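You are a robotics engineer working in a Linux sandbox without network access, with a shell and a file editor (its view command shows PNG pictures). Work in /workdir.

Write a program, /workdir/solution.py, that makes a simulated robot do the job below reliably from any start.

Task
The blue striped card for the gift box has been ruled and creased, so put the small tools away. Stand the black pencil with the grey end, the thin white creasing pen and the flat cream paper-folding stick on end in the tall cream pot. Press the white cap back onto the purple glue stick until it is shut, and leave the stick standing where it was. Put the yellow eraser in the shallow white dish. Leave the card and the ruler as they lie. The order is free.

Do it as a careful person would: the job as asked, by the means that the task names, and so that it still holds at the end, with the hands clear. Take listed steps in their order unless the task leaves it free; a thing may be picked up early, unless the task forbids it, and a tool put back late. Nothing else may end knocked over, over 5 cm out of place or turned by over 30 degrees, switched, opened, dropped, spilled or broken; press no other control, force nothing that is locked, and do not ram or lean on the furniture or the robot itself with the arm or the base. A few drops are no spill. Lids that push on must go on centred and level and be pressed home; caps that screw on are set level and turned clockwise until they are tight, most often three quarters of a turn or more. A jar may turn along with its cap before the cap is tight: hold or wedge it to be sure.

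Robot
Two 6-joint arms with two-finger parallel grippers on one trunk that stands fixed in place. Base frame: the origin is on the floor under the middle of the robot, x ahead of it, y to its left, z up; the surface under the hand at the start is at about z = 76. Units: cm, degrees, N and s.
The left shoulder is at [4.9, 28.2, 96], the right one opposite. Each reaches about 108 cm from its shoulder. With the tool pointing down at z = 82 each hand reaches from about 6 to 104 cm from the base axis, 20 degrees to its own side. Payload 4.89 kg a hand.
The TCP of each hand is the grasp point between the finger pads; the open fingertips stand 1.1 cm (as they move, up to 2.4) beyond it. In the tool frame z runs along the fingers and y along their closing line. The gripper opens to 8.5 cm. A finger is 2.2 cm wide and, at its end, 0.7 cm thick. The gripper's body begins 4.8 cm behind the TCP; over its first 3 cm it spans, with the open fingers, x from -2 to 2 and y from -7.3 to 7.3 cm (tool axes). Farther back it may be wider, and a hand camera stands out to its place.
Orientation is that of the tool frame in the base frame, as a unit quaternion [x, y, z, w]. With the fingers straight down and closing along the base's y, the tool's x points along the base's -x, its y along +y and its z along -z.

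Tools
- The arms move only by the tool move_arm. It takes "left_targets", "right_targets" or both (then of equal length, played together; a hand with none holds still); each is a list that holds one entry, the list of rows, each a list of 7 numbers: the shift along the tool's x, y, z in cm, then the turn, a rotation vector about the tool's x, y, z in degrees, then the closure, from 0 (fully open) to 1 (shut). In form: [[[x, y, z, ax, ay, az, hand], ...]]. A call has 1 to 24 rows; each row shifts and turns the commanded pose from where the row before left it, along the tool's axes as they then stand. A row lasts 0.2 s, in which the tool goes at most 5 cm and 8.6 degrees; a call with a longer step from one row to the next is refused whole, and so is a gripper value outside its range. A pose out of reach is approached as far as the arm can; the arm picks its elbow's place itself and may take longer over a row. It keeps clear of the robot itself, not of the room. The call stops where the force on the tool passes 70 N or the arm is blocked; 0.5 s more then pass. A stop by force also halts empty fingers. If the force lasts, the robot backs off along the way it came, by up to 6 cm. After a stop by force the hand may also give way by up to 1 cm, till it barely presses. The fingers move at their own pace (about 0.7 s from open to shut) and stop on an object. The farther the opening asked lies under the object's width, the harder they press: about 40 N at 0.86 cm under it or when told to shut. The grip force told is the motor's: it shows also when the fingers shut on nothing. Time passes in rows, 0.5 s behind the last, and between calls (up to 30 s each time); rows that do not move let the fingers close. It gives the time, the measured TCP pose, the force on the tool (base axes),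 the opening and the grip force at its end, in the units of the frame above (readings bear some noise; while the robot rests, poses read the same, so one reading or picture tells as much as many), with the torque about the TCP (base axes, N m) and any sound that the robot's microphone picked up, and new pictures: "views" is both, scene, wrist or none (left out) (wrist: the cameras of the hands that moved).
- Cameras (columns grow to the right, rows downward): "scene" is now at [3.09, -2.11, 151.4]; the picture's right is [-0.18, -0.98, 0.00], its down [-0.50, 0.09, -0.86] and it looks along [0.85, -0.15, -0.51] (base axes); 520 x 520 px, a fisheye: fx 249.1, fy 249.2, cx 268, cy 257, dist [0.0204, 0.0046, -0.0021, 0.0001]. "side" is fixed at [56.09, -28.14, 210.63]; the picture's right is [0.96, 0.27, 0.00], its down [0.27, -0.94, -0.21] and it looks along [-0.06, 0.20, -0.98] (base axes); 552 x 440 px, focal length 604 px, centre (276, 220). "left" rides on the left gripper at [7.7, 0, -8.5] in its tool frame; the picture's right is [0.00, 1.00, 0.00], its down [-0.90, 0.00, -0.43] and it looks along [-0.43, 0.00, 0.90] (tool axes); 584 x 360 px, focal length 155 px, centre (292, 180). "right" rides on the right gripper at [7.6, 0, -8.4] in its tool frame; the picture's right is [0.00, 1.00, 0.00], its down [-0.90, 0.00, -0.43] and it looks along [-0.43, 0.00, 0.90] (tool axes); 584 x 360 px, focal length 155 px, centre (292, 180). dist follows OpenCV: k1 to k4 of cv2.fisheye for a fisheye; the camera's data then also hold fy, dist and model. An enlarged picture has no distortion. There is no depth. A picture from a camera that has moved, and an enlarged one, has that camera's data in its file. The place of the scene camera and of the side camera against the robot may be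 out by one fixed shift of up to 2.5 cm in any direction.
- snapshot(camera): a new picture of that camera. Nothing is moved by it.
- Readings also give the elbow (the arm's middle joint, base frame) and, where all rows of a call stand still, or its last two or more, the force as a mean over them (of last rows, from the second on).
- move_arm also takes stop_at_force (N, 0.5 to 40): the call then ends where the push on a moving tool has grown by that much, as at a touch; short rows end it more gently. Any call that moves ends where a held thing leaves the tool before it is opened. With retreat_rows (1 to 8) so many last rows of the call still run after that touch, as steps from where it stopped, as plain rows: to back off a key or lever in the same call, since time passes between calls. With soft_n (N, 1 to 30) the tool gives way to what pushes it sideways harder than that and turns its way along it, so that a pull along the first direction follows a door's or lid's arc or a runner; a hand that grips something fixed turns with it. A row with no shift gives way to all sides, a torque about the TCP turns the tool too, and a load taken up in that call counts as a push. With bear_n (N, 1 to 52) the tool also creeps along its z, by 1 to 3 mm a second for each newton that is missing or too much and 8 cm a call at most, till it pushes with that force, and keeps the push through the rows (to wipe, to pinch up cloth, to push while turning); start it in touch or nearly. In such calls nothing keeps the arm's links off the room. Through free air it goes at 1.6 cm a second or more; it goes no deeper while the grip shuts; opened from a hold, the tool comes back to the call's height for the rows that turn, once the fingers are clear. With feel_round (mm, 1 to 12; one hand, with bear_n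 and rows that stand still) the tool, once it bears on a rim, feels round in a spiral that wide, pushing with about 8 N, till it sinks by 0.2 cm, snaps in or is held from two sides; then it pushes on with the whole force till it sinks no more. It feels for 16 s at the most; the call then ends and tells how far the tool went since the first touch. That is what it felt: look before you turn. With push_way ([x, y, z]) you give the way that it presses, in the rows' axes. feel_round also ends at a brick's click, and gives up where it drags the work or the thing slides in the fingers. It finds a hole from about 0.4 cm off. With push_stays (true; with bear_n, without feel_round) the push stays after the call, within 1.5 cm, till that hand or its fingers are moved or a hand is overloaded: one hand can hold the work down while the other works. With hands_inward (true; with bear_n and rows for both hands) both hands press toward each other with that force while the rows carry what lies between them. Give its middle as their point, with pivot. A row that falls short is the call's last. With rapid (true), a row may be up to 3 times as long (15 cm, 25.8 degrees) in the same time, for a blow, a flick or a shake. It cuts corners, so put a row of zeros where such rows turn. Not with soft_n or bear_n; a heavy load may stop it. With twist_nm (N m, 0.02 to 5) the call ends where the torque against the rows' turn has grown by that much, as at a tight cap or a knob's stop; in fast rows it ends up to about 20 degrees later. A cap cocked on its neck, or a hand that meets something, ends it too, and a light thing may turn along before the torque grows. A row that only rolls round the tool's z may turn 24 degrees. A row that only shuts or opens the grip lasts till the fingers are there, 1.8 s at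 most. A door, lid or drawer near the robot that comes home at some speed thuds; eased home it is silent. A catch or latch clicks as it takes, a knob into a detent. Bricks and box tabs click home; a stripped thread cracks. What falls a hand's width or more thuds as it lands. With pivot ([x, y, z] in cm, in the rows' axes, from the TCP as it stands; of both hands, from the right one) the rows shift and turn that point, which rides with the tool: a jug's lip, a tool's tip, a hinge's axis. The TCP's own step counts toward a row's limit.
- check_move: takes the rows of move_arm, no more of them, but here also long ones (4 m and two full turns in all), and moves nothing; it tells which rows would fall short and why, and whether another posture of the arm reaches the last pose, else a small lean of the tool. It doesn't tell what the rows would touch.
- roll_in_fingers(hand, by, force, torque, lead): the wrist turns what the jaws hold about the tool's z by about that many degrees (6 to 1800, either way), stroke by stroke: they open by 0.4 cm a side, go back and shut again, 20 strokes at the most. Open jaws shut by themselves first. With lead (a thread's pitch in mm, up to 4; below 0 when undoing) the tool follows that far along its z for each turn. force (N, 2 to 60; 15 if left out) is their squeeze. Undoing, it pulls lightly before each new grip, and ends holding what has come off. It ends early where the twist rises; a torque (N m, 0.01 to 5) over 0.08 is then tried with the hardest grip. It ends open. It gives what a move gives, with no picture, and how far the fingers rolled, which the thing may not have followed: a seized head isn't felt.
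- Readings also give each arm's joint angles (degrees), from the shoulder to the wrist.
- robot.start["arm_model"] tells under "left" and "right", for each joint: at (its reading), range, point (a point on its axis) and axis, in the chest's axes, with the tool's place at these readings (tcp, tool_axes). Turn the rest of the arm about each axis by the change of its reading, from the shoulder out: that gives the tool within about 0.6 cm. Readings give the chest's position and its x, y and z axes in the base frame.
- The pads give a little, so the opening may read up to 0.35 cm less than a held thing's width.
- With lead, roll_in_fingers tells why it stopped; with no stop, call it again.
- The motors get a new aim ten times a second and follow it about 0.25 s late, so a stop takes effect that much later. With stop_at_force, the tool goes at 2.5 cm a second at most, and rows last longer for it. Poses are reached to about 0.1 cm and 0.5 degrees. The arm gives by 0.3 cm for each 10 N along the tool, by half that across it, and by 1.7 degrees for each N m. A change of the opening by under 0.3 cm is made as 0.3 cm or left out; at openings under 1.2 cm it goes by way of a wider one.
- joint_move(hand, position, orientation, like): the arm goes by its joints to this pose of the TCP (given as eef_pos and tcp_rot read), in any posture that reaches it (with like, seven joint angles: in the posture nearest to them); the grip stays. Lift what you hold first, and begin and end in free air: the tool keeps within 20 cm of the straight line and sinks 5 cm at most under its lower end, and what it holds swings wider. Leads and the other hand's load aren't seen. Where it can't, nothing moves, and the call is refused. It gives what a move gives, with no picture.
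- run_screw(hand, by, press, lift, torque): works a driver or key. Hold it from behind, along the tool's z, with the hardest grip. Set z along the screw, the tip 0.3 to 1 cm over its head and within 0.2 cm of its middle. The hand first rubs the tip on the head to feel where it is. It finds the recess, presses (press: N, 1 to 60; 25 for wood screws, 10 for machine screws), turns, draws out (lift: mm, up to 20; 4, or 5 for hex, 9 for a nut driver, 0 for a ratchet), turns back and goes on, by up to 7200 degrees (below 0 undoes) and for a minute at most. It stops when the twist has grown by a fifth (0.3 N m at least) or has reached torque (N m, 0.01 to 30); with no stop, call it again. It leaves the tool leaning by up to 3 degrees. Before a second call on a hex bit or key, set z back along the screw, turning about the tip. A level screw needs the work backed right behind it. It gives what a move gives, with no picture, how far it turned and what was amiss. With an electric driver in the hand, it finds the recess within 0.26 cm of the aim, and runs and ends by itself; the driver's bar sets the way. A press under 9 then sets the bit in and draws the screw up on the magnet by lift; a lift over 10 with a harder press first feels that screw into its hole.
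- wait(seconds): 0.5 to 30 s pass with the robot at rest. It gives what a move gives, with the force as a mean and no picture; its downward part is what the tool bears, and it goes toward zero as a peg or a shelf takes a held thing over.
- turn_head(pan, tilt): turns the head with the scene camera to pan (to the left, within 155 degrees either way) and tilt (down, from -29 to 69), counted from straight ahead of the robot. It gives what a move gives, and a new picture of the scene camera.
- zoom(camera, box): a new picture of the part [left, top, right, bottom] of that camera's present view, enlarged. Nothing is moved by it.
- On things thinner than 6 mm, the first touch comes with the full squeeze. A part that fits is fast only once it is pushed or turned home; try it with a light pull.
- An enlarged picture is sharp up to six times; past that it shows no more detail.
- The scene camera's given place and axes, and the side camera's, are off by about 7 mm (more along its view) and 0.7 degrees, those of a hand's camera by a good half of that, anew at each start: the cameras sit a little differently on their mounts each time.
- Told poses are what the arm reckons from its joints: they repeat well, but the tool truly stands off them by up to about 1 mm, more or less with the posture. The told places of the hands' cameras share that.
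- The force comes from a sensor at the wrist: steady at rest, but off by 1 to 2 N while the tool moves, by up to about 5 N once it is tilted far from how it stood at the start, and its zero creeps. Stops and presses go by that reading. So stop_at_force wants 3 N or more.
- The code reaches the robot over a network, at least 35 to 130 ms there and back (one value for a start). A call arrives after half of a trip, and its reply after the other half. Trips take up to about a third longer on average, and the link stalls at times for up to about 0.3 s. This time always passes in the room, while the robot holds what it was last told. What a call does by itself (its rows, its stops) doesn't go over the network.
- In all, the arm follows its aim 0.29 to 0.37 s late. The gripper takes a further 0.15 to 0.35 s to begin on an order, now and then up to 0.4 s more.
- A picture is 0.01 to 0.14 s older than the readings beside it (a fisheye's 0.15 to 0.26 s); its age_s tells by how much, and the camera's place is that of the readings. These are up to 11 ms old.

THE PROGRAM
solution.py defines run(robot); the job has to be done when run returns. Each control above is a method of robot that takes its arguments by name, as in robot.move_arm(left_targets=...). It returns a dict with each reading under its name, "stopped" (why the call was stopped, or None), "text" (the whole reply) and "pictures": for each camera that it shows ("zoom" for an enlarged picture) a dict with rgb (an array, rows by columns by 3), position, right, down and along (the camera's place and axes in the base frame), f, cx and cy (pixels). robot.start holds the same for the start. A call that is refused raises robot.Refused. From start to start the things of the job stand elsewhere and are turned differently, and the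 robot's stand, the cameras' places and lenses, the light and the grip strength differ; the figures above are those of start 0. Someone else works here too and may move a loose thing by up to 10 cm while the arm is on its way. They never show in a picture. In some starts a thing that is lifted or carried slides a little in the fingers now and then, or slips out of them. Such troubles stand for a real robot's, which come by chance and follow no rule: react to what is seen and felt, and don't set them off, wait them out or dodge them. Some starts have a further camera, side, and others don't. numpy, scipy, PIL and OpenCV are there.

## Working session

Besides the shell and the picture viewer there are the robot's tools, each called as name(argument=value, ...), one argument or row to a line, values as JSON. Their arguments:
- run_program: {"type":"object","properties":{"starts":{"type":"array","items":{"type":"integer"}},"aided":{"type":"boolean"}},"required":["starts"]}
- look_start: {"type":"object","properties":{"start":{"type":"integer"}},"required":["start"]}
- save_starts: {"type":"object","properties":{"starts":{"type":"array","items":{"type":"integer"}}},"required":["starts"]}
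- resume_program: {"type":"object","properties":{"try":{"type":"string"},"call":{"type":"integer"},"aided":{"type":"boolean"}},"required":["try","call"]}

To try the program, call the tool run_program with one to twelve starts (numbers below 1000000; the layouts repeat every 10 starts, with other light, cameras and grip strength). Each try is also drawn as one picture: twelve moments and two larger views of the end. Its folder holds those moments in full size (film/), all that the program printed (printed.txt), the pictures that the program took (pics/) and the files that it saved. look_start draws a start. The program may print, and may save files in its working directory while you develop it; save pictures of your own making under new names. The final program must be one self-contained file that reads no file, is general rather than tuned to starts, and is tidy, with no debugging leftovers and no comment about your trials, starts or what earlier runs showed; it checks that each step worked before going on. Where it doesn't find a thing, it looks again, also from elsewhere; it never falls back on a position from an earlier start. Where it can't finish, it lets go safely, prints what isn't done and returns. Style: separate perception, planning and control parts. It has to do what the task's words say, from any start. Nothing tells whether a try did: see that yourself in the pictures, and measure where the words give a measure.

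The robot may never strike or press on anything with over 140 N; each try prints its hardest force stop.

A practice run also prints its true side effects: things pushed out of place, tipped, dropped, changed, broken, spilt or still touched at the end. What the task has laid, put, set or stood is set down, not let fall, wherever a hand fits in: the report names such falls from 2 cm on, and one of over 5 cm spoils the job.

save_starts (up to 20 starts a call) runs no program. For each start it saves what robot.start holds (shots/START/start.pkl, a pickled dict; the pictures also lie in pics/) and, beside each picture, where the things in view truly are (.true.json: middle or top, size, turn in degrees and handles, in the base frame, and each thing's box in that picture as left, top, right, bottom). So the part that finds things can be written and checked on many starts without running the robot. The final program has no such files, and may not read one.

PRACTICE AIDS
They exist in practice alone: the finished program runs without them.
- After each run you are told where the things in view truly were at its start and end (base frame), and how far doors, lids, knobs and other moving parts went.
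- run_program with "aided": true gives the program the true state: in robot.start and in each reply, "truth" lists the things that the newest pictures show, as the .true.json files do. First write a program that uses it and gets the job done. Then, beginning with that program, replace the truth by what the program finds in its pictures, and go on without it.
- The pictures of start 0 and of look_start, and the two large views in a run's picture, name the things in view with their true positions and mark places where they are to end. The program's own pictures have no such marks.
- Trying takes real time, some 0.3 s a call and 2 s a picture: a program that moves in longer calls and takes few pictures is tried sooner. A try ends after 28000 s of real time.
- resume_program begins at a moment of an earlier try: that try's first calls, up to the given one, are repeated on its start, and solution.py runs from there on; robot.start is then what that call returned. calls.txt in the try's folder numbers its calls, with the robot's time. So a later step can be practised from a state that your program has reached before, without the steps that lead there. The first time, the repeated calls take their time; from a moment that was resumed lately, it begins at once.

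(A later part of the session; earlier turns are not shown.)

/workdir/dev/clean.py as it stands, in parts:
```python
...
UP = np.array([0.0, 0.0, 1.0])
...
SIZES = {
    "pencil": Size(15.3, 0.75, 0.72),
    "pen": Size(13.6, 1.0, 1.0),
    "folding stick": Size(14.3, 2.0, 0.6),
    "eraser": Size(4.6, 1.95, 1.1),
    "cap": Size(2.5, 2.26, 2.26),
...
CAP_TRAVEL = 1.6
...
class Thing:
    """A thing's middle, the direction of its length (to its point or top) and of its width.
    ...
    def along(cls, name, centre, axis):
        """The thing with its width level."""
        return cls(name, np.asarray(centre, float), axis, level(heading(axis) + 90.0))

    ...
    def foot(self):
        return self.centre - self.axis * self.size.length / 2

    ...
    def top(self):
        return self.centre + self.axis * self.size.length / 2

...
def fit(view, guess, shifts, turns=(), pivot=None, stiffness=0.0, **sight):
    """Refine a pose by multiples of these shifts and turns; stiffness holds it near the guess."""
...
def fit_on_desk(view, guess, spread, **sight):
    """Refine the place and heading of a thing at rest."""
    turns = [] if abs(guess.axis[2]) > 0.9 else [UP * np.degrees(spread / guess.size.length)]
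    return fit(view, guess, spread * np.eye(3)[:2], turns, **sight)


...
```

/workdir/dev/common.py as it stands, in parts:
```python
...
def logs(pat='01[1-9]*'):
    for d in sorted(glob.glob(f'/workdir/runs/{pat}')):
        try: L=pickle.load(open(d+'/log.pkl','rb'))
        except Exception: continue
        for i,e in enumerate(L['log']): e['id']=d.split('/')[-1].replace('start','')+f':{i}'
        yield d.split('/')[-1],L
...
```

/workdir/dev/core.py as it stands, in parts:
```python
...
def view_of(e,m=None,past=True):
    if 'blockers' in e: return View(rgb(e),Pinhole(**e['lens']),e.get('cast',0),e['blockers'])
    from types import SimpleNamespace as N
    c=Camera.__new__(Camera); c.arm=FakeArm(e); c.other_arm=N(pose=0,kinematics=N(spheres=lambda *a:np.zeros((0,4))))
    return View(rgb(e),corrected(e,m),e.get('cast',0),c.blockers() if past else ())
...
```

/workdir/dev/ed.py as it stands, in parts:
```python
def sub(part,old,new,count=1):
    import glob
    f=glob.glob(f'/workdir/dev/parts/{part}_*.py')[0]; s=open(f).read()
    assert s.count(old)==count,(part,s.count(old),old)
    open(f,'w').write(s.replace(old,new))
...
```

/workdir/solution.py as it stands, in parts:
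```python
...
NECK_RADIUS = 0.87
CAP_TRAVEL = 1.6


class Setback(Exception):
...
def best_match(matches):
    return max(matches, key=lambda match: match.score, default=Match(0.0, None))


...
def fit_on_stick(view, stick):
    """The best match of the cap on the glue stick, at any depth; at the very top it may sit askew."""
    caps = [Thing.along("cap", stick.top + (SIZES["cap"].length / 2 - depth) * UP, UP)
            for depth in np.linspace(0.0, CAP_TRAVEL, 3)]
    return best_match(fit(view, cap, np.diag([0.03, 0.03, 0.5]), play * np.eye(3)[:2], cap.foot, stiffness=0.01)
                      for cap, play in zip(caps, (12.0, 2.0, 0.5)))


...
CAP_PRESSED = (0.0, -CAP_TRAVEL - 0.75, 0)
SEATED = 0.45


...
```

```bash
cd /workdir/dev && export OMP_NUM_THREADS=1 OPENBLAS_NUM_THREADS=1 && cat core.py | head -60; sed -n 150,282p parts/2b_shapes.py; ls ../runs | sed 's/_start.*//' | sort | uniq -c | tr '\n' ' '
```

```text
import sys,time; sys.path[:0]=['/workdir','/workdir/dev']
from common import *
exec(''.join(open(f'/workdir/dev/parts/{n}.py').read() for n in('0_head','1_things','2a_camera','2b_shapes','2c_eyes')))
cv2.setNumThreads(1)
NAMES={'graphite pencil':'pencil','creasing pen':'pen','paper burnisher':'folding stick','eraser':'eraser','glue stick cap':'cap','glue stick':'glue stick','brush pot':'pot','bead dish':'dish'}
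def from_truth(n,t):
    if n in('pot','dish','glue stick','cap'): ax=UP.copy()
    else:
        L=SIZES[n]; h=t['foot_top_z'][1]-t['foot_top_z'][0]
        el=0 if h<L.width+0.25 else np.arcsin(min(1,h/np.hypot(L.length,L.thickness*0.7)))-np.arctan2(L.thickness*0.7,L.length)
        ax=level(t['yaw'])*np.cos(el)+UP*np.sin(el)
    return Thing.along(n,t['centre'],ax)
MOUNTS=pickle.load(open('/workdir/dev/mounts.pkl','rb'))
class FakeArm:
    def __init__(s,e): s.position,s.axes,s.gap=e['tool']; s.held=e['held'] and Thing(**e['held']); s.side=e['side']
    def to_base(s,p): return s.position+np.array(p)@s.axes.T
    load=property(lambda s:s.held.in_base(s.position,s.axes))
def corrected(e,m):
    m=np.r_[m,0,0,0][:6]; L=Pinhole(**e['lens']); A=e['tool'][1]
    return replace(L,position=L.position+A@m[:3],axes=L.axes@A@Rotation.from_rotvec(m[3:],degrees=True).as_matrix().T@A.T)
def view_of(e,m=None,past=True):
    if 'blockers' in e: return View(rgb(e),Pinhole(**e['lens']),e.get('cast',0),e['blockers'])
    from types import SimpleNamespace as N
    c=Camera.__new__(Camera); c.arm=FakeArm(e); c.other_arm=N(pose=0,kinematics=N(spheres=lambda *a:np.zeros((0,4))))
    return View(rgb(e),corrected(e,m),e.get('cast',0),c.blockers() if past else ())
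def on_desk(e,n):
    t=e['truth'].get(n)
    return t and n in e['fresh'] and t['foot_top_z'][0]<76.15 and not (e['held'] and e['held']['name']==n) and (n!='cap' or t['tilt']<5)
def capped(e): return e['truth']['cap']['centre'][2]>82 and not (e['held'] and e['held']['name']=='cap')
def draw(view,t,im=None,col=(0,255,0)):
    im=view.rgb.copy() if im is None else im
    if t is None: return im
    S=SHAPES[t.name]; pts,a,b=S.place(S.edges,t[None],view.lens.position)
    for p in view.lens.project(pts)[a|b]: cv2.circle(im,(int(p[0]),int(p[1])),1,col,-1)
    return im
def pad_errors(L):
    C=[e for e in L['log'] if e['tag'][0]=='calib'][-2:]
    return {e['side']:mount_error(View(rgb(e),Pinhole(**e['lens']),0,()),FakeArm(e)) for e in C}
def attitude(n):
    s=SIZES[n]
    return Thing.along(n,s.length/2*UP,UP) if n in STANDING+('cap',) else Thing.along(n,s.thickness/2*UP,level(0.))
ROUGH_SHAPES = {name: Shape(name, np.clip(max(size) / 6, 0.8, 1.6)) for name, size in SIZES.items()}
END_HEAVY_SHAPES = {name: Shape(name, 0.12, most=8) for name in RODS}


def maximise(score, dimensions, coarse, rounds=9, count=120):
    """The best of ever closer random trials; score takes rows of unit spread and a shrinking tolerance."""
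    best, spread = np.zeros(dimensions), np.eye(dimensions)
    for tolerance in np.geomspace(coarse, FINE, rounds):
        trials = RANDOM.multivariate_normal(best, spread, count)
        leaders = trials[np.argsort(-score(trials, tolerance))[:count // 8]]
        best = leaders[:count // 20].mean(axis=0)
        spread = 0.9 * (leaders - best).T @ (leaders - best) / len(leaders) + 0.15 * spread
    return best


def fit(view, guess, shifts, turns=(), pivot=None, stiffness=0.0, **sight):
    """Refine a pose by multiples of these shifts and turns; stiffness holds it near the guess."""
    moves = np.array([(*shift, 0, 0, 0) for shift in shifts] + [(0, 0, 0, *turn) for turn in turns])

    def score(trials, tolerance):
        return SHAPES[guess.name].scores(view, guess.moved(trials @ moves, pivot), tolerance, **sight)

    best = maximise(lambda trials, tolerance: score(trials, tolerance) - stiffness * (trials ** 2).sum(axis=1),
                    len(moves), coarse=0.25, rounds=5 + len(moves), count=40 * len(moves))
    return Match(score(best[None], FINE)[0], guess.moved(best @ moves, pivot))


def best_guesses(view, poses, count, **sight):
    """The few distinct poses, out of many, that suit the view best."""
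    for shapes, tolerance in ((ROUGH_SHAPES, 0.3), (SHAPES, 0.2)):
        batches = np.array_split(np.arange(len(poses.centre)), 1 + len(poses.centre) // 2000)
        scores = [shapes[poses.name].scores(view, poses[batch], tolerance, **sight) for batch in batches]
        poses = poses[np.argsort(-np.concatenate(scores))[:600]]
    guesses = []
    while len(poses.centre) and len(guesses) < count:
        guesses.append(poses[0])
        poses = poses[poses.distance(poses[0]) > 0.8 + poses.size.length / 10]
    return guesses


def best_match(matches):
    return max(matches, key=lambda match: match.score, default=Match(0.0, None))


def outweighs(elsewhere, expected):
    """Whether a match is good enough, and enough better than the one at the expected pose, to be believed."""
    if elsewhere.score < SURE - 0.05:
        return False
    return elsewhere.score > expected.score + 0.02 + 0.04 * min(elsewhere.thing.distance(expected.thing), 3.0)


def fit_on_desk(view, guess, spread, **sight):
    """Refine the place and heading of a thing at rest."""
    turns = [] if abs(guess.axis[2]) > 0.9 else [UP * np.degrees(spread / guess.size.length)]
    return fit(view, guess, spread * np.eye(3)[:2], turns, **sight)


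def attitudes(name):
    """The ways in which a thing may rest at the origin, the usual one first."""
    length, width, thickness = SIZES[name]
    lying, standing = Thing.along(name, thickness / 2 * UP, level(0.0)), Thing.along(name, length / 2 * UP, UP)
    if name == "cap":
        return [standing, replace(standing, axis=-UP), lying]
    if name == "eraser":
        return [lying, Thing(name, width / 2 * UP, level(0.0), UP)]
    return [standing if name in STANDING else lying]


def likely_poses(view, attitude, spots):
    """Poses of a thing at those spots whose colour allows for it."""
    if abs(attitude.axis[2]) > 0.9:
        on_desk, in_sight = view.colour_match(spots + attitude.size.length * UP, "desk")
        spots = spots[in_sight & (on_desk < 0.9)]
        return attitude.moved(np.c_[spots, np.zeros_like(spots)])
    match, in_sight = view.colour_match(spots + attitude.centre, SHAPES[attitude.name].main_colour)
    spots = spots[in_sight & (match > 0.4) & (view.colour_match(spots + attitude.centre, "desk")[0] < 0.9)]
    headings = int(np.clip(40000 / max(len(spots), 1), 8, 40))
    yaws = 360.0 * (np.arange(headings) + RANDOM.random((len(spots), 1))).ravel() / headings
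    return attitude.moved(np.c_[np.repeat(spots, headings, axis=0), np.outer(yaws, UP)])


def openness(view, thing):
    """The share of a thing's surroundings that is bare desk or card."""
    around = thing.surroundings(0.9)
    if thing.name in RODS:
        line, aside = np.linspace(thing.foot, thing.top, 12), (thing.size.width / 2 + 0.9) * thing.across
        around = np.vstack([line - aside, line + aside])
    bare, in_sight = view.colour_match(around, "bare")
    return (bare * in_sight).sum() / max(in_sight.sum(), 1)


def search_desk(view, name, spots, **sight):
    """The likeliest matches of a thing at rest on one of these spots."""
    matches = []
    for rank, attitude in enumerate(attitudes(name)):
        for guess in best_guesses(view, likely_poses(view, attitude, spots), 2 if rank else 4, **sight):
            score, thing = fit_on_desk(view, guess, 0.4, **sight)
            in_dish = thing.centre[2] > DESK + attitude.centre[2] + DISH_FLOOR / 2
            score *= (0.88 if rank else 1.0) * min(0.5 + in_dish + openness(view, thing), 1.0)
            matches.append(Match(score, thing))
    return matches


def search_pot(view, rod, pot):
    """The best match of a rod that leans in the pot, the same way up as it was and not far from there."""
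    def exposed(points):
        to_eye, depth = view.lens.position - points, pot.top[2] - points[..., 2:]
        at_rim = points + to_eye * depth / np.maximum(to_eye[..., 2:], 0.1) - pot.top
        return depth[..., 0] < LIT_DEPTH * (np.linalg.norm(at_rim, axis=-1) < POT_BORE)

    def directions():
        return level(RANDOM.uniform(0, 360, TRIALS))

    def near_wall():
        return (POT_BORE - 0.3 - RANDOM.exponential(0.2, (TRIALS, 1))) * directions()

    feet = pot.foot + POT_FLOOR * UP + near_wall()
    ways = unit(pot.top + near_wall() - feet)
    poses = Thing(rod.name, feet + ways * rod.size.length / 2, np.copysign(1, rod.axis[2]) * ways,
                  unit(np.cross(ways, directions())))
    nearest = poses[np.argsort(poses.distance(rod))[:TRIALS // 50]]
    guesses = best_guesses(view, nearest, 1, exposed=exposed) + best_guesses(view, poses, 3, exposed=exposed)
    matches = [fit(view, guess, 0.15 * np.eye(3)[:2], [*np.eye(3)[:2], 12 * guess.axis], stiffness=0.003,
                   exposed=exposed) for guess in guesses]
    return max(matches, key=lambda match: match.score - 0.04 * min(match.thing.distance(rod), 5.0))


def covers(view, rod, other):
    """Whether a rod's outline takes in the upper part of another rod."""
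    normal = unit(np.cross(rod.axis, rod.centre - view.lens.position))
    upper = other.centre + np.outer((2.5, 6.5), other.axis * np.sign(other.axis[2]))
    return np.abs((upper - rod.centre) @ normal).max() < rod.extent(normal) / 2 + 0.1

      1 002       1 003       1 004       1 005       1 006       3 007       1 008       1 009       1 010       2 011       8 012       2 013       9 014       6 015       6 016       3 017       3 018      12 019       1 020       1 021      12 022       1 023      10 024       1 025       1 026       1 027      10 028       6 029      10 030       5 031 
```

```bash
cd /workdir/dev && export OMP_NUM_THREADS=1 OPENBLAS_NUM_THREADS=1 && cat > t_cap3.py <<'E'
from plain import *
out=[]
for pat in sys.argv[2:]:
  for L in logs(pat):
    for i,e in enumerate(L['log']):
        if tuple(e['tag'][:2])!=('contents','glue stick') or 'blockers' not in e: continue
        v=view_of(e); st=e['world']['glue stick']; st=Thing(**st) if isinstance(st,dict) else st
        st=fit_on_desk(v,st,0.3).thing
        caps=[Thing.along("cap", st.top + (SIZES["cap"].length / 2 - d) * UP, UP) for d in np.linspace(0.0, CAP_TRAVEL, 3)]
        ms=[fit(v, cap, np.diag([0.03, 0.03, 0.5]), play * np.eye(3)[:2], cap.foot, stiffness=0.01) for cap, play in zip(caps, (12.0, 2.0, 0.5))]
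        t=e['truth']['cap']
        print(L.get('name',L.get('dir',''))[-14:],i,'true z %.2f tilt %.0f'%(t['centre'][2],t['tilt']),' | '.join('%.2f d%.2f t%2.0f'%(m.score,st.top[2]-m.thing.foot[2],np.degrees(np.arccos(m.thing.axis[2]))) for m in ms),flush=True)
E
grep -n "def logs" -A12 common.py; (python t_cap3.py x '031*' '029*' > o1.txt 2>&1 & python t_cap3.py x '022*' '018*' '02[3567]*' > o2.txt 2>&1; wait); cat o1.txt o2.txt
```

```text
10:def logs(pat='01[1-9]*'):
11-    for d in sorted(glob.glob(f'/workdir/runs/{pat}')):
12-        try: L=pickle.load(open(d+'/log.pkl','rb'))
13-        except Exception: continue
14-        for i,e in enumerate(L['log']): e['id']=d.split('/')[-1].replace('start','')+f':{i}'
15-        yield d.split('/')[-1],L
16-def rgb(e): return cv2.imdecode(e['png'],1)
17-def entry(id):
18-    r,i=id.split(':'); a,b=r.split('_')
19-    L=next(logs(f'{a}_start{b}'))[1]; return L['log'][int(i)],L
20-def montage(ims,cols,w,out='/workdir/dev/a.png',labels=None,h=None):
21-    h=h or int(w*ims[0].shape[0]/ims[0].shape[1]); M=np.zeros((-(-len(ims)//cols)*h,cols*w,3),np.uint8)
22-    for k,im in enumerate(ims):
Traceback (most recent call last):
  File "/workdir/dev/t_cap3.py", line 5, in <module>
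    for i,e in enumerate(L['log']):
                         ~^^^^^^^
TypeError: tuple indices must be integers or slices, not str
Traceback (most recent call last):
  File "/workdir/dev/t_cap3.py", line 5, in <module>
    for i,e in enumerate(L['log']):
                         ~^^^^^^^
TypeError: tuple indices must be integers or slices, not str
```

```bash
cd /workdir/dev && export OMP_NUM_THREADS=1 OPENBLAS_NUM_THREADS=1 && sed -i "s/for L in logs(pat)/for _,L in logs(pat)/; s/print(L.get('name',L.get('dir',''))\[-14:\],i,/print(e['id'],/" t_cap3.py && (python t_cap3.py x '031*' '029*' > o1.txt 2>&1 & python t_cap3.py x '022*' '018*' '02[3567]*' > o2.txt 2>&1; wait); cat o1.txt o2.txt
```

```text
031_3000:7 true z 77.20 tilt 0 0.43 d1.54 t24 | 0.26 d1.87 t 1 | 0.26 d1.92 t 0
031_3000:9 true z 77.20 tilt 0 0.42 d1.55 t23 | 0.25 d1.85 t 2 | 0.24 d1.86 t 0
031_3000:11 true z 77.20 tilt 0 0.46 d1.49 t23 | 0.25 d1.76 t 2 | 0.24 d3.00 t 0
031_3000:35 true z 83.10 tilt 0 0.80 d1.51 t 1 | 0.80 d1.52 t 1 | 0.80 d1.55 t 0
031_3000:37 true z 83.10 tilt 0 0.82 d1.52 t 1 | 0.81 d1.53 t 1 | 0.81 d1.55 t 0
031_3000:39 true z 83.10 tilt 0 0.81 d1.54 t 0 | 0.80 d1.58 t 1 | 0.81 d1.56 t 0
031_3000:41 true z 83.10 tilt 0 0.81 d1.53 t 1 | 0.80 d1.54 t 1 | 0.81 d1.52 t 0
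031_3202:7 true z 77.20 tilt 0 0.58 d1.43 t24 | 0.39 d1.56 t 3 | 0.37 d1.86 t 0
031_3202:9 true z 77.20 tilt 0 0.52 d1.36 t26 | 0.20 d1.84 t 2 | 0.21 d2.33 t 0
031_3202:11 true z 77.20 tilt 0 0.47 d1.46 t25 | 0.27 d1.91 t 1 | 0.28 d1.93 t 0
031_3202:33 true z 83.10 tilt 0 0.76 d1.63 t 1 | 0.75 d1.63 t 1 | 0.74 d1.61 t 0
031_3202:35 true z 83.10 tilt 0 0.72 d1.59 t 0 | 0.72 d1.60 t 0 | 0.72 d1.60 t 0
031_3202:37 true z 83.10 tilt 0 0.66 d1.64 t 1 | 0.66 d1.64 t 1 | 0.65 d1.60 t 0
031_3202:39 true z 83.10 tilt 0 0.74 d1.51 t 1 | 0.75 d1.52 t 1 | 0.75 d1.53 t 0
031_3909:7 true z 77.20 tilt 0 0.65 d1.55 t24 | 0.46 d1.83 t 3 | 0.37 d1.93 t 0
031_3909:9 true z 77.20 tilt 0 0.38 d1.29 t29 | 0.11 d1.80 t 3 | 0.09 d2.20 t 0
031_3909:11 true z 77.20 tilt 0 0.46 d1.17 t28 | 0.28 d1.93 t 1 | 0.30 d1.97 t 0
031_3909:28 true z 83.10 tilt 0 0.46 d1.56 t 1 | 0.46 d1.59 t 1 | 0.45 d1.57 t 0
031_3909:30 true z 83.10 tilt 0 0.58 d1.41 t 1 | 0.59 d1.49 t 1 | 0.59 d1.53 t 0
031_3909:32 true z 83.10 tilt 0 0.36 d-0.92 t25 | 0.41 d1.55 t 1 | 0.40 d1.54 t 0
031_3909:34 true z 83.10 tilt 0 0.79 d1.60 t 1 | 0.80 d1.60 t 1 | 0.79 d1.62 t 0
031_3909:36 true z 83.10 tilt 0 0.70 d1.59 t 1 | 0.70 d1.60 t 1 | 0.70 d1.62 t 0
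031_414:7 true z 77.20 tilt 0 0.50 d1.51 t24 | 0.27 d1.86 t 0 | 0.21 d2.25 t 0
031_414:9 true z 77.20 tilt 0 0.51 d1.59 t23 | 0.31 d1.91 t 2 | 0.31 d2.26 t 0
031_414:11 true z 77.20 tilt 0 0.42 d1.46 t24 | 0.24 d1.85 t 1 | 0.18 d2.23 t 0
031_414:33 true z 83.10 tilt 0 0.83 d1.55 t 1 | 0.84 d1.58 t 0 | 0.83 d1.59 t 0
031_414:35 true z 83.10 tilt 0 0.77 d1.54 t 1 | 0.78 d1.54 t 1 | 0.78 d1.55 t 0
031_414:37 true z 83.10 tilt 0 0.60 d1.56 t 1 | 0.61 d1.59 t 0 | 0.62 d1.59 t 0
031_414:39 true z 83.10 tilt 0 0.79 d1.58 t 1 | 0.78 d1.58 t 1 | 0.78 d1.57 t 0
031_416:7 true z 77.20 tilt 0 0.52 d1.50 t25 | 0.26 d1.88 t 1 | 0.22 d2.25 t 0
031_416:9 true z 77.20 tilt 0 0.49 d1.49 t25 | 0.23 d1.81 t 1 | 0.28 d2.97 t 0
031_416:11 true z 77.20 tilt 0 0.46 d1.38 t26 | 0.28 d1.86 t 1 | 0.27 d1.93 t 0
031_416:33 true z 83.10 tilt 0 0.80 d1.58 t 1 | 0.78 d1.58 t 1 | 0.78 d1.55 t 0
031_416:35 true z 83.10 tilt 0 0.71 d1.59 t 1 | 0.71 d1.59 t 1 | 0.70 d1.60 t 0
031_416:37 true z 83.10 tilt 0 0.69 d1.61 t 2 | 0.68 d1.62 t 1 | 0.67 d1.56 t 0
031_416:39 true z 83.10 tilt 0 0.68 d1.52 t 0 | 0.68 d1.54 t 0 | 0.69 d1.55 t 0
022_147:22 true z 83.10 tilt 0 0.73 d1.56 t 1 | 0.73 d1.58 t 1 | 0.74 d1.60 t 0
022_206:28 true z 83.10 tilt 0 0.76 d1.55 t 1 | 0.77 d1.55 t 1 | 0.76 d1.56 t 0
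022_209:23 true z 83.10 tilt 0 0.51 d-0.56 t23 | 0.75 d1.67 t 0 | 0.75 d1.66 t 0
022_300:32 true z 83.10 tilt 0 0.80 d1.63 t 2 | 0.80 d1.64 t 2 | 0.78 d1.55 t 0
022_301:23 true z 83.10 tilt 0 0.83 d1.53 t 0 | 0.83 d1.54 t 0 | 0.83 d1.57 t 0
022_302:22 true z 83.10 tilt 0 0.83 d1.69 t 2 | 0.83 d1.67 t 1 | 0.80 d1.62 t 0
022_303:59 true z 83.10 tilt 0 0.76 d1.59 t 0 | 0.76 d1.59 t 0 | 0.75 d1.62 t 0
022_304:25 true z 83.10 tilt 0 0.83 d1.62 t 1 | 0.84 d1.62 t 1 | 0.81 d1.61 t 0
022_305:26 true z 83.10 tilt 0 0.82 d1.55 t 1 | 0.82 d1.58 t 1 | 0.81 d1.56 t 0
022_307:20 true z 83.10 tilt 0 0.84 d1.57 t 0 | 0.84 d1.58 t 0 | 0.84 d1.58 t 0
022_308:24 true z 83.10 tilt 0 0.78 d1.56 t 1 | 0.79 d1.62 t 1 | 0.77 d1.60 t 0
022_316:27 true z 83.10 tilt 0 0.77 d1.47 t 1 | 0.77 d1.51 t 0 | 0.77 d1.51 t 0
018_147:50 true z 77.10 tilt 90 0.49 d1.63 t23 | 0.28 d1.89 t 2 | 0.22 d2.31 t 0
018_147:105 true z 83.70 tilt 0 0.83 d1.02 t 1 | 0.82 d1.04 t 1 | 0.83 d1.07 t 0
018_147:108 true z 83.10 tilt 0 0.77 d1.55 t 1 | 0.78 d1.59 t 1 | 0.78 d1.62 t 0
018_148:53 true z 83.60 tilt 0 0.84 d1.11 t 0 | 0.85 d1.11 t 0 | 0.84 d1.13 t 0
018_148:56 true z 83.10 tilt 0 0.83 d1.58 t 0 | 0.83 d1.60 t 1 | 0.83 d1.59 t 0
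```

```bash
cd /workdir/dev && export OMP_NUM_THREADS=1 OPENBLAS_NUM_THREADS=1 && python - <<'E'
from ed import *
sub('2b','''at any depth; at the very top it may sit askew."""''','''at any depth; only at the very top can it sit askew."""''')
sub('2b','''    return best_match(fit(view, cap, np.diag([0.03, 0.03, 0.5]), play * np.eye(3)[:2], cap.foot, stiffness=0.01)
                      for cap, play in zip(caps, (12.0, 2.0, 0.5)))
''','''    matches = [fit(view, cap, np.diag([0.03, 0.03, 0.5]), play * np.eye(3)[:2], cap.foot, stiffness=0.01)
               for cap, play in zip(caps, (12.0, 2.0, 0.5))]
    return best_match(match for match in matches
                      if match.thing.axis[2] > 0.98 or (stick.top - match.thing.foot)[2] < SEATED)
''')
sub('5','SEATED = 0.45\n','')
sub('1','CAP_TRAVEL = 1.6\n','CAP_TRAVEL = 1.6\nSEATED = 0.45\n')
E
./build.sh && cat > t_cap4.py <<'E'
from plain import *
for pat in sys.argv[1:]:
  for _,L in logs(pat):
    for i,e in enumerate(L['log']):
        if tuple(e['tag'][:2])!=('contents','glue stick') or 'blockers' not in e: continue
        v=view_of(e); st=e['world']['glue stick']; st=Thing(**st) if isinstance(st,dict) else st
        st=fit_on_desk(v,st,0.3).thing; m=fit_on_stick(v,st); t=e['truth']['cap']
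        print('%.1f:%.2f/%.1f'%(t['centre'][2],m.score,st.top[2]-m.thing.foot[2]),end='  ',flush=True)
E
python t_cap4.py '031*' '018*'; echo; python -m pyflakes ../solution.py 2>&1 | head; awk 'length>120' ../solution.py | wc -l; python -c "import ast;ast.parse(open('/workdir/solution.py').read())"; cat parts/3_planning.py
```

```text
77.2:0.26/1.9  77.2:0.25/1.9  77.2:0.25/1.8  83.1:0.80/1.5  83.1:0.82/1.5  83.1:0.81/1.5  83.1:0.81/1.5  77.2:0.39/1.6  77.2:0.21/2.3  77.2:0.28/1.9  83.1:0.76/1.6  83.1:0.72/1.6  83.1:0.66/1.6  83.1:0.75/1.5  77.2:0.46/1.8  77.2:0.11/1.8  77.2:0.30/2.0  83.1:0.46/1.6  83.1:0.59/1.5  83.1:0.41/1.6  83.1:0.80/1.6  83.1:0.70/1.6  77.2:0.27/1.9  77.2:0.31/1.9  77.2:0.24/1.8  83.1:0.84/1.6  83.1:0.78/1.6  83.1:0.62/1.6  83.1:0.79/1.6  77.2:0.26/1.9  77.2:0.28/3.0  77.2:0.28/1.9  83.1:0.80/1.6  83.1:0.71/1.6  83.1:0.69/1.6  83.1:0.69/1.5  77.1:0.28/1.9  83.7:0.83/1.1  83.1:0.78/1.6  83.6:0.85/1.1  83.1:0.83/1.6  
python3.13: No module named pyflakes
0
# ----------------------------------------------------------------------------
# Planning
# ----------------------------------------------------------------------------

HOVER = 4.0
POT_ENTRY = 11.0
POT_MOUTH = 7.0
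DISH_ENTRY = 4.5
OVERHANG = 6.0
REST = {"left": np.array([42.0, 30.0, 128.0, 0.0, -22.0]),
        "right": np.array([42.0, -30.0, 128.0, 0.0, -22.0])}
MIDDLE = np.array([55.0, 0.0, DESK])
YAWS = np.arange(-180.0, 180.0, 15.0)
UNUSABLE = 1e3

Grasp = namedtuple("Grasp", "side pose gap held")
Insertion = namedtuple("Insertion", "yaw lean foot")
Option = namedtuple("Option", "cost pose insertion", defaults=[None])


class NoGrasp(Setback):
    """A thing cannot be taken, from where it lies, in a way that suits the step."""


def distance_to(thing, points):
    """How far points lie from a thing's surface; the pot and the dish are hollow."""
    length, width, thickness = thing.size
    offset = points - thing.centre
    along = offset @ thing.axis
    offset = offset - along[..., None] * thing.axis
    if thing.name in RODS or thing.name == "eraser":
        play = (width - thickness) / 2
        offset = offset - np.clip(offset @ thing.across, -play, play)[..., None] * thing.across
        beyond = np.maximum(np.abs(along) - (length - thickness) / 2, 0)
        return np.hypot(np.linalg.norm(offset, axis=-1), beyond) - thickness / 2
    aside, beyond = np.linalg.norm(offset, axis=-1) - width / 2, np.abs(along) - length / 2
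    if thing.name in ("pot", "dish"):
        aside = np.maximum(aside, -aside - (SIZES["pot"].width / 2 - POT_BORE))
    return np.hypot(np.maximum(aside, 0), np.maximum(beyond, 0)) + np.minimum(np.maximum(aside, beyond), 0)


def hanging_end(held):
    """The free end of a held rod and the direction to it, in the tool frame."""
    way = held.axis * np.sign(held.axis[0])
    return held.centre + way * held.size.length / 2, way


def pitch_to_hang(way):
    """The pitch at which this direction of the tool frame points straight down."""
    return -np.degrees(np.arctan2(way[0], way[2]))


def insertion_pose(held, pot, insertion, height):
    """The hand pose with the rod's end on the insertion line, at a height above the pot's foot."""
    end, way = hanging_end(held)
    slope = np.tan(np.radians(insertion.lean)) * level(insertion.yaw)
    place = pot.foot + insertion.foot + height * UP + (height - POT_FLOOR) * slope
    return pose_with(end, place, insertion.yaw, pitch_to_hang(way) + insertion.lean)


def capping_pose(held, stick, yaw, aside, height, tilt):
    """The hand pose that puts the low inner lip of the tilted cap beside the stick's top edge."""
    pitch = pitch_to_hang(-held.axis)
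    lip = held.foot + CAP_BORE * level(yaw) @ tool_axes(yaw, pitch)
    return pose_with(lip, stick.top + (NECK_RADIUS + aside) * level(yaw) + height * UP, yaw, pitch + tilt)


def resting_pose(held, spot, yaw, pitch):
    """The hand pose in which the held thing rests on a spot."""
    return pose_with(held.centre, spot + UP * held.extent(UP @ tool_axes(yaw, pitch)) / 2, yaw, pitch)


def laying_pose(held, spot, yaw):
    """The hand pose in which a held block lies flat on a spot."""
    normals = np.array([held.across, np.cross(held.axis, held.across)])
    down = max([*normals, *-normals], key=lambda normal: normal[2])
    return resting_pose(held, spot, yaw, pitch_to_hang(down))


def adjusted(grasp, thing):
    """The pose of a grasp on a thing whose place has been measured anew."""
    planned = tool_axes(*grasp.pose[3:]) @ grasp.held.axis
    turn = wrap(2 * (heading(thing.axis) - heading(planned))) / 2 if abs(thing.axis[2]) < 0.5 else 0.0
    return pose_with(grasp.held.centre, thing.centre, grasp.pose[3] + turn, grasp.pose[4])


def rod_grasps(rod):
    """Poses that take a rod, with their costs: best by one end, so that it can hang from the raised hand."""
    ways = [(0.0, 20, 0.0), (0.0, 12, 0.7), (0.0, 4, 2.5), (0.0, 30, 3.0), (1.2, 20, 3.0), (1.2, 10, 3.5),
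            (5.0, 0, 8.0), (5.0, 30, 8.0)]
    for sense, (further_in, pitch, cost) in itertools.product((1, -1), ways):
        by_point = sense < 0 and rod.name != "folding stick"
        inset = further_in + ({"pen": 2.5, "pencil": 2.2}[rod.name] if by_point else 1.5)
        place = rod.centre - sense * rod.axis * (rod.size.length / 2 - inset)
        yaw, corner = heading(-sense * rod.axis), [-FINGER_HALF_WIDTH, 0, FINGERTIP]
        yield pose_with(corner, np.r_[place[:2], DESK + 0.1], yaw, pitch), cost + 0.8 * by_point + 0.3 * (sense < 0)


def eraser_grasps(eraser):
    for turn, pitch in itertools.product((0, 90, 180, 270), (0, -15, 15, -30, 30)):
        place = np.r_[eraser.centre[:2], DESK + 0.25 + FINGER_HALF_WIDTH * abs(np.sin(np.radians(pitch)))]
        pose = pose_with([0, 0, FINGERTIP], place, heading(eraser.axis) + turn, pitch)
        yield pose, abs(pitch) / 10 + turn % 180 / 30


def cap_grasps(cap):
    """Poses that take an upright cap clear of its rim, and any other so that it can be given a quarter turn."""
    if cap.upright:
        return [(pose_with([0, 0, FINGERTIP], cap.foot + 0.75 * UP, yaw, 0), 0.0) for yaw in YAWS]
    along, against, costs = heading(cap.axis), heading(-cap.axis), {-45: 0.0, 45: 2.0, 0: 30.0}
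    ways = [(along, 45), (against, -45), (along, 0), (against, 0)] if cap.axis[2] > -0.5 else grid(YAWS, [*costs])
    return [(pose_with([0, 0, FINGERTIP - 0.3], cap.centre, yaw, pitch), costs[pitch]) for yaw, pitch in ways]


GRASPS = {"cap": cap_grasps, "eraser": eraser_grasps, **dict.fromkeys(RODS, rod_grasps)}


class Planner:
    """Chooses grasps, places and paths by reach and by clearance."""

    def __init__(self, world, arms):
        self.world, self.arms = world, arms
        self.failed_grasps = []
        self.resting = {arm.side: other.kinematics.spheres(REST[other.side], 2.5)
                        for arm, other in itertools.permutations(arms.values())}

    def clearance(self, side, poses, gap, held=None, ignore=()):
        """For each pose: the joint angles, their slack, and the free room round hand, load and arm."""
        joints, slack, links = self.arms[side].kinematics.solve(poses)
        spheres = hand_spheres(gap) if held is None else np.vstack([hand_spheres(gap), held.spheres()])
        points = np.concatenate([carried(poses, spheres), links], axis=1)
        radii = np.r_[spheres[:, 3], np.full(links.shape[1], LINK_RADIUS)]
        bulky = radii > 1.2
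        room = np.where(bulky, points[..., 2] - DESK, np.inf)
        room[:, len(spheres):] -= SIZES["pot"].length
        room = np.minimum(room, points[..., 1] - self.world.corner[1] + OVERHANG)
        for name, thing in self.world.things.items():
            if name not in ignore:
                room = np.minimum(room, distance_to(thing, points))
        for *centre, radius in self.resting[side][self.resting[side][:, 3] > 4.0]:
            room[:, bulky] = np.minimum(room[:, bulky], np.linalg.norm(points[:, bulky] - centre, axis=-1) - radius)
        return joints, slack, (room - radii).min(axis=1)

    def costs(self, side, sequences, gap, ignore=()):
        """The cost of each sequence of poses: low where it is easy to reach and well clear."""
        sequences = np.array(sequences)
        poses = sequences.reshape(-1, 5)
        joints, slack, room = self.clearance(side, poses, gap, ignore=ignore)
        cost = (3.0 / np.clip(room, 0.1, 4.0) + 30.0 / np.clip(slack, 1.0, 30.0) + np.abs(joints[:, 5]) / 300.0
                + self.clutter_cost(poses, gap) + UNUSABLE * ((slack < 4.0) | (room < 0.1)))
        return cost.reshape(sequences.shape[:2]).max(axis=1)

    def clutter_cost(self, poses, gap):
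        """A cost for coming near places that other things may fill."""
        spheres = hand_spheres(gap)
        room = cKDTree(self.world.clutter).query(carried(poses, spheres), distance_upper_bound=6.0)[0]
        return 2.0 * np.clip(1.5 - (room - spheres[:, 3]).min(axis=1), 0, 2.5)

    def grasps(self, thing):
        """The usable grasps of a thing as (cost, grasp), the best first."""
        poses, extra = map(np.array, zip(*GRASPS[thing.name](thing)))
        holds = [thing.in_tool(pose[:3], tool_axes(*pose[3:])) for pose in poses]
        widths = np.round([held.extent(CLOSING) for held in holds], 1)
        sequences = poses[:, None] + np.outer((0, HOVER, 2 * HOVER), np.r_[UP, 0, 0])
        extra = extra + 3.0 * self.hidden(thing, sequences[:, 1])
        found = []
        for side, width, (play, tight) in itertools.product(self.arms, set(widths), ((1.8, 0.0), (0.8, 1.0))):
            costs = self.costs(side, sequences, width + play, ignore=[thing.name]) + extra + tight
            for failed in self.failed_grasps:
                alike = np.linalg.norm(poses[:, :3] - failed.pose[:3], axis=1) < 2.5
                costs += 1.5 * (alike & (np.abs(wrap(poses[:, 3] - failed.pose[3])) < 40)) * (1 + (side == failed.side))
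            found += [(costs[i], Grasp(side, poses[i], width + play, holds[i]))
                      for i in np.flatnonzero((widths == width) & (costs < UNUSABLE))]
        return sorted(found, key=lambda entry: entry[0])

    def hidden(self, thing, poses):
        """The share of a thing that others hide from the hand camera in each pose."""
        eyes, points = carried(poses, np.array([[7.7, 0, -8.5]])), np.linspace(thing.foot, thing.top, 5)
        blocked = np.zeros((len(poses), len(points)), bool)
        for name in set(STANDING) & set(self.world.things) - {thing.name}:
            blocked |= self.world[name].hides(points, eyes, 1.0)
        return blocked.mean(axis=1)

    def best_grasp(self, thing, onward):
        """The grasp that costs least together with the best of the options that onward(grasp) lists."""
        lowest, best, counts = UNUSABLE, None, Counter()
        for cost, grasp in self.grasps(thing):
            counts[grasp.side] += 1
            cost += 0.7 * self.at_rest(grasp.side)
            raised = grasp._replace(pose=shifted(grasp.pose, HOVER * UP))
            worth_trying = cost < lowest and counts[grasp.side] <= (3 if best else 10)
            if worth_trying and self.can_go(grasp.side, raised.pose, grasp.gap):
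                with suppress(Setback):
                    cost += self.first_reachable(raised, onward(raised)).cost
                    if cost < lowest:
                        lowest, best = cost, grasp
        if best is None:
            raise NoGrasp(f"there is no way to grasp the {thing.name}")
        return best

    def insertions(self, side, held, pot, failed=()):
        """The options for a held rod to go straight down into the pot, past its contents."""
        radius, play = held.size.thickness / 2, (held.size.width - held.size.thickness) / 2
        yaws, leans, forth, lanes = grid(YAWS, (3, 7, 11, 15, 19), np.arange(-1.5, 1.6, 0.5),
                                         np.arange(-1.8, 1.9, 0.3)).T
        ahead, aside = level(yaws), level(yaws + 90.0)
        feet = forth[:, None] * ahead + lanes[:, None] * aside
        slopes = UP + np.tan(np.radians(leans))[:, None] * ahead
        line = pot.foot + POT_FLOOR * UP + feet[:, None] + np.arange(0.2, 14, 0.6)[:, None] * slopes[:, None]
        line = np.concatenate([line + lane * aside[:, None] for lane in {-play, 0.0, play}], axis=1)
        to_wall = POT_BORE - np.linalg.norm((line - pot.centre)[..., :2], axis=-1)
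        room = np.where(line[..., 2] < pot.top[2] + 0.5, to_wall, np.inf).min(axis=1) - radius
        cost = 1.0 / np.clip(room, 0.05, 0.7) + UNUSABLE * (room < 0.2) + (19 - leans) / 12
        for name in RODS:
            if name != held.name and self.world.at_home(name):
                room = distance_to(self.world[name], line).min(axis=1) - radius
                cost += 5.0 * np.clip(0.7 - room, 0, None)
        for way in failed:
            cost += 6.0 * np.clip(1.5 - np.linalg.norm(feet - way.foot, axis=1), 0, None)
        per_yaw = len(yaws) // len(YAWS)
        best = (np.argsort(cost.reshape(len(YAWS), -1))[:, :10] + per_yaw * np.arange(len(YAWS))[:, None]).ravel()
        ways = [Insertion(yaws[i], leans[i], feet[i]) for i in best]
        sequences = [[insertion_pose(held, pot, way, height) for height in (POT_ENTRY, 4.0, 2.2, POT_FLOOR)]
                     for way in ways]
        cost = cost[best] + 0.6 * self.costs(side, sequences, held.size.width + 0.8, ignore=[held.name])
        return [Option(cost[i], sequences[i][0], ways[i]) for i in np.argsort(cost) if cost[i] < UNUSABLE / 2]

    def headings(self, side, poses_at, gap, ignore=(), in_view=None):
        """The options to begin a step that may have any heading; poses_at gives its poses at one."""
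        sequences = np.array([poses_at(yaw) for yaw in YAWS])
        costs = self.costs(side, sequences, gap, ignore) + np.abs(wrap(YAWS - self.arms[side].pose[3])) / 200.0
        if in_view is not None:
            costs += 4.0 * self.hidden(in_view, sequences[:, 0])
        return [Option(costs[i], sequences[i, 0]) for i in np.argsort(costs) if costs[i] < UNUSABLE]

    def open_places(self, side, held, pitch):
        """The options to hold a thing above a place where both hands can get at it."""
        places = grid(np.arange(-10, 15, 4), np.arange(-16, 17, 4), YAWS[::2])
        poses = np.array([resting_pose(held, MIDDLE + (x, y, 0), yaw, pitch) for x, y, yaw in places])
        points = carried(poses, held.spheres())
        costs = self.costs(side, poses[:, None], FULL_GAP / 2, [held.name]) + np.linalg.norm(places[:, :2], axis=1) / 8
        costs += 3.0 * np.clip(3.5 - cKDTree(self.world.clutter).query(points)[0].min(axis=1), 0, None)
        for name in set(self.world.things) - {held.name}:
            wanted = 8.0 if name in STANDING else 4.0
            costs += 12.0 * np.clip(1 - distance_to(self.world[name], points).min(axis=1) / wanted, 0, None)
        return [Option(costs[i], shifted(poses[i], HOVER * UP)) for i in np.argsort(costs) if costs[i] < UNUSABLE]

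    def viewpoint(self, sides, tool_point, place, pitches=(0, -20, 20, -40), in_view=None):
        """The best side and pose that have a place at this point of the tool frame."""
        choices = []
        for side, pitch in itertools.product(sides, pitches):
            options = self.headings(side, lambda yaw: [pose_with(tool_point, place, yaw, pitch)], FULL_GAP, (), in_view)
            extra = abs(pitch) / 10 + 0.7 * self.at_rest(side)
            choices += [(option.cost + extra, side, option.pose) for option in options[:6]]
        for _, side, pose in sorted(choices, key=lambda choice: choice[0]):
            if self.can_go(side, pose):
                return side, pose
        raise Setback("there is no place to look from")

    def first_reachable(self, hand, options):
        """The first of the options to whose pose the hand has a path; a few headings are tried, each once."""
        tried = set()
        for option in options:
            if option.pose[3] not in tried and len(tried) < 10 and self.path(hand, option.pose):
                return option
            tried.add(option.pose[3])
        raise Setback(f"the {hand.side} hand has no way to where its load belongs")

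    def at_rest(self, side):
        return np.linalg.norm(self.arms[side].pose[:3] - REST[side][:3]) < 1.0

    def can_go(self, side, goal, gap=FULL_GAP):
        """Whether a hand has a path to a goal; an empty one may go by way of its resting place."""
        arm = self.arms[side]
        hands = [arm.hand] if arm.held else [Grasp(side, start, gap, None) for start in (arm.pose, REST[side])]
        return any(self.path(hand, goal) for hand in hands)

    def path(self, hand, goal):
        """Waypoints up, across and down to the goal; none if no such path is clear."""
        side, start, gap = hand.side, hand.pose, hand.gap
        ends = self.clearance(side, np.array([start, goal]), gap, hand.held)[2]
        turn = wrap(goal[3] - start[3])
        roomy = np.r_[60.0, np.sign(REST[side][1]) * 12.0]
        heights = [21, 28, 34, 16, 13] if hand.held is None else [11, 14, 18, 22, 28, 34]
        if np.linalg.norm(goal[:2] - start[:2]) < 2.5 and abs(turn) < 20.0:
            heights.insert(0, 0)
        for detour, height, turn in itertools.product((False, True), heights, (turn, turn - np.copysign(360.0, turn))):
            end = np.r_[goal[:3], start[3] + turn, goal[4]]
            top = max(DESK + height, min(start[2], end[2]))
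            across = [at_height(start, max(top, start[2])), at_height(end, max(top, end[2]))]
            if detour:
                across[1:1] = [np.r_[roomy, top, start[3], 0.0], np.r_[roomy, top, end[3], 0.0]]
            waypoints = np.array([start, *across, end])
            legs = [np.linspace(a, b, 2 + int(np.linalg.norm((b - a) / [1.5, 1.5, 1.5, 6, 6])))
                    for a, b in zip(waypoints, waypoints[1:])]
            poses = np.vstack(legs)
            joints, slack, room = self.clearance(side, poses, gap, hand.held)
            from_ends = np.linalg.norm(poses[:, None, :3] - waypoints[[0, -1], :3], axis=-1)
            needed = np.minimum(2.0, (ends - 0.3 + 0.2 * from_ends).min(axis=1))
            needed[:len(legs[0])] = min(0.3, ends[0] - 0.1)
            needed[-len(legs[-1]):] = min(0.3, ends[1] - 0.1)
            if np.all(room >= needed) and slack[1:].min() > 2.0 and np.abs(np.diff(joints, axis=0)).max() < 25.0:
                return list(waypoints[1:])
        return []
```

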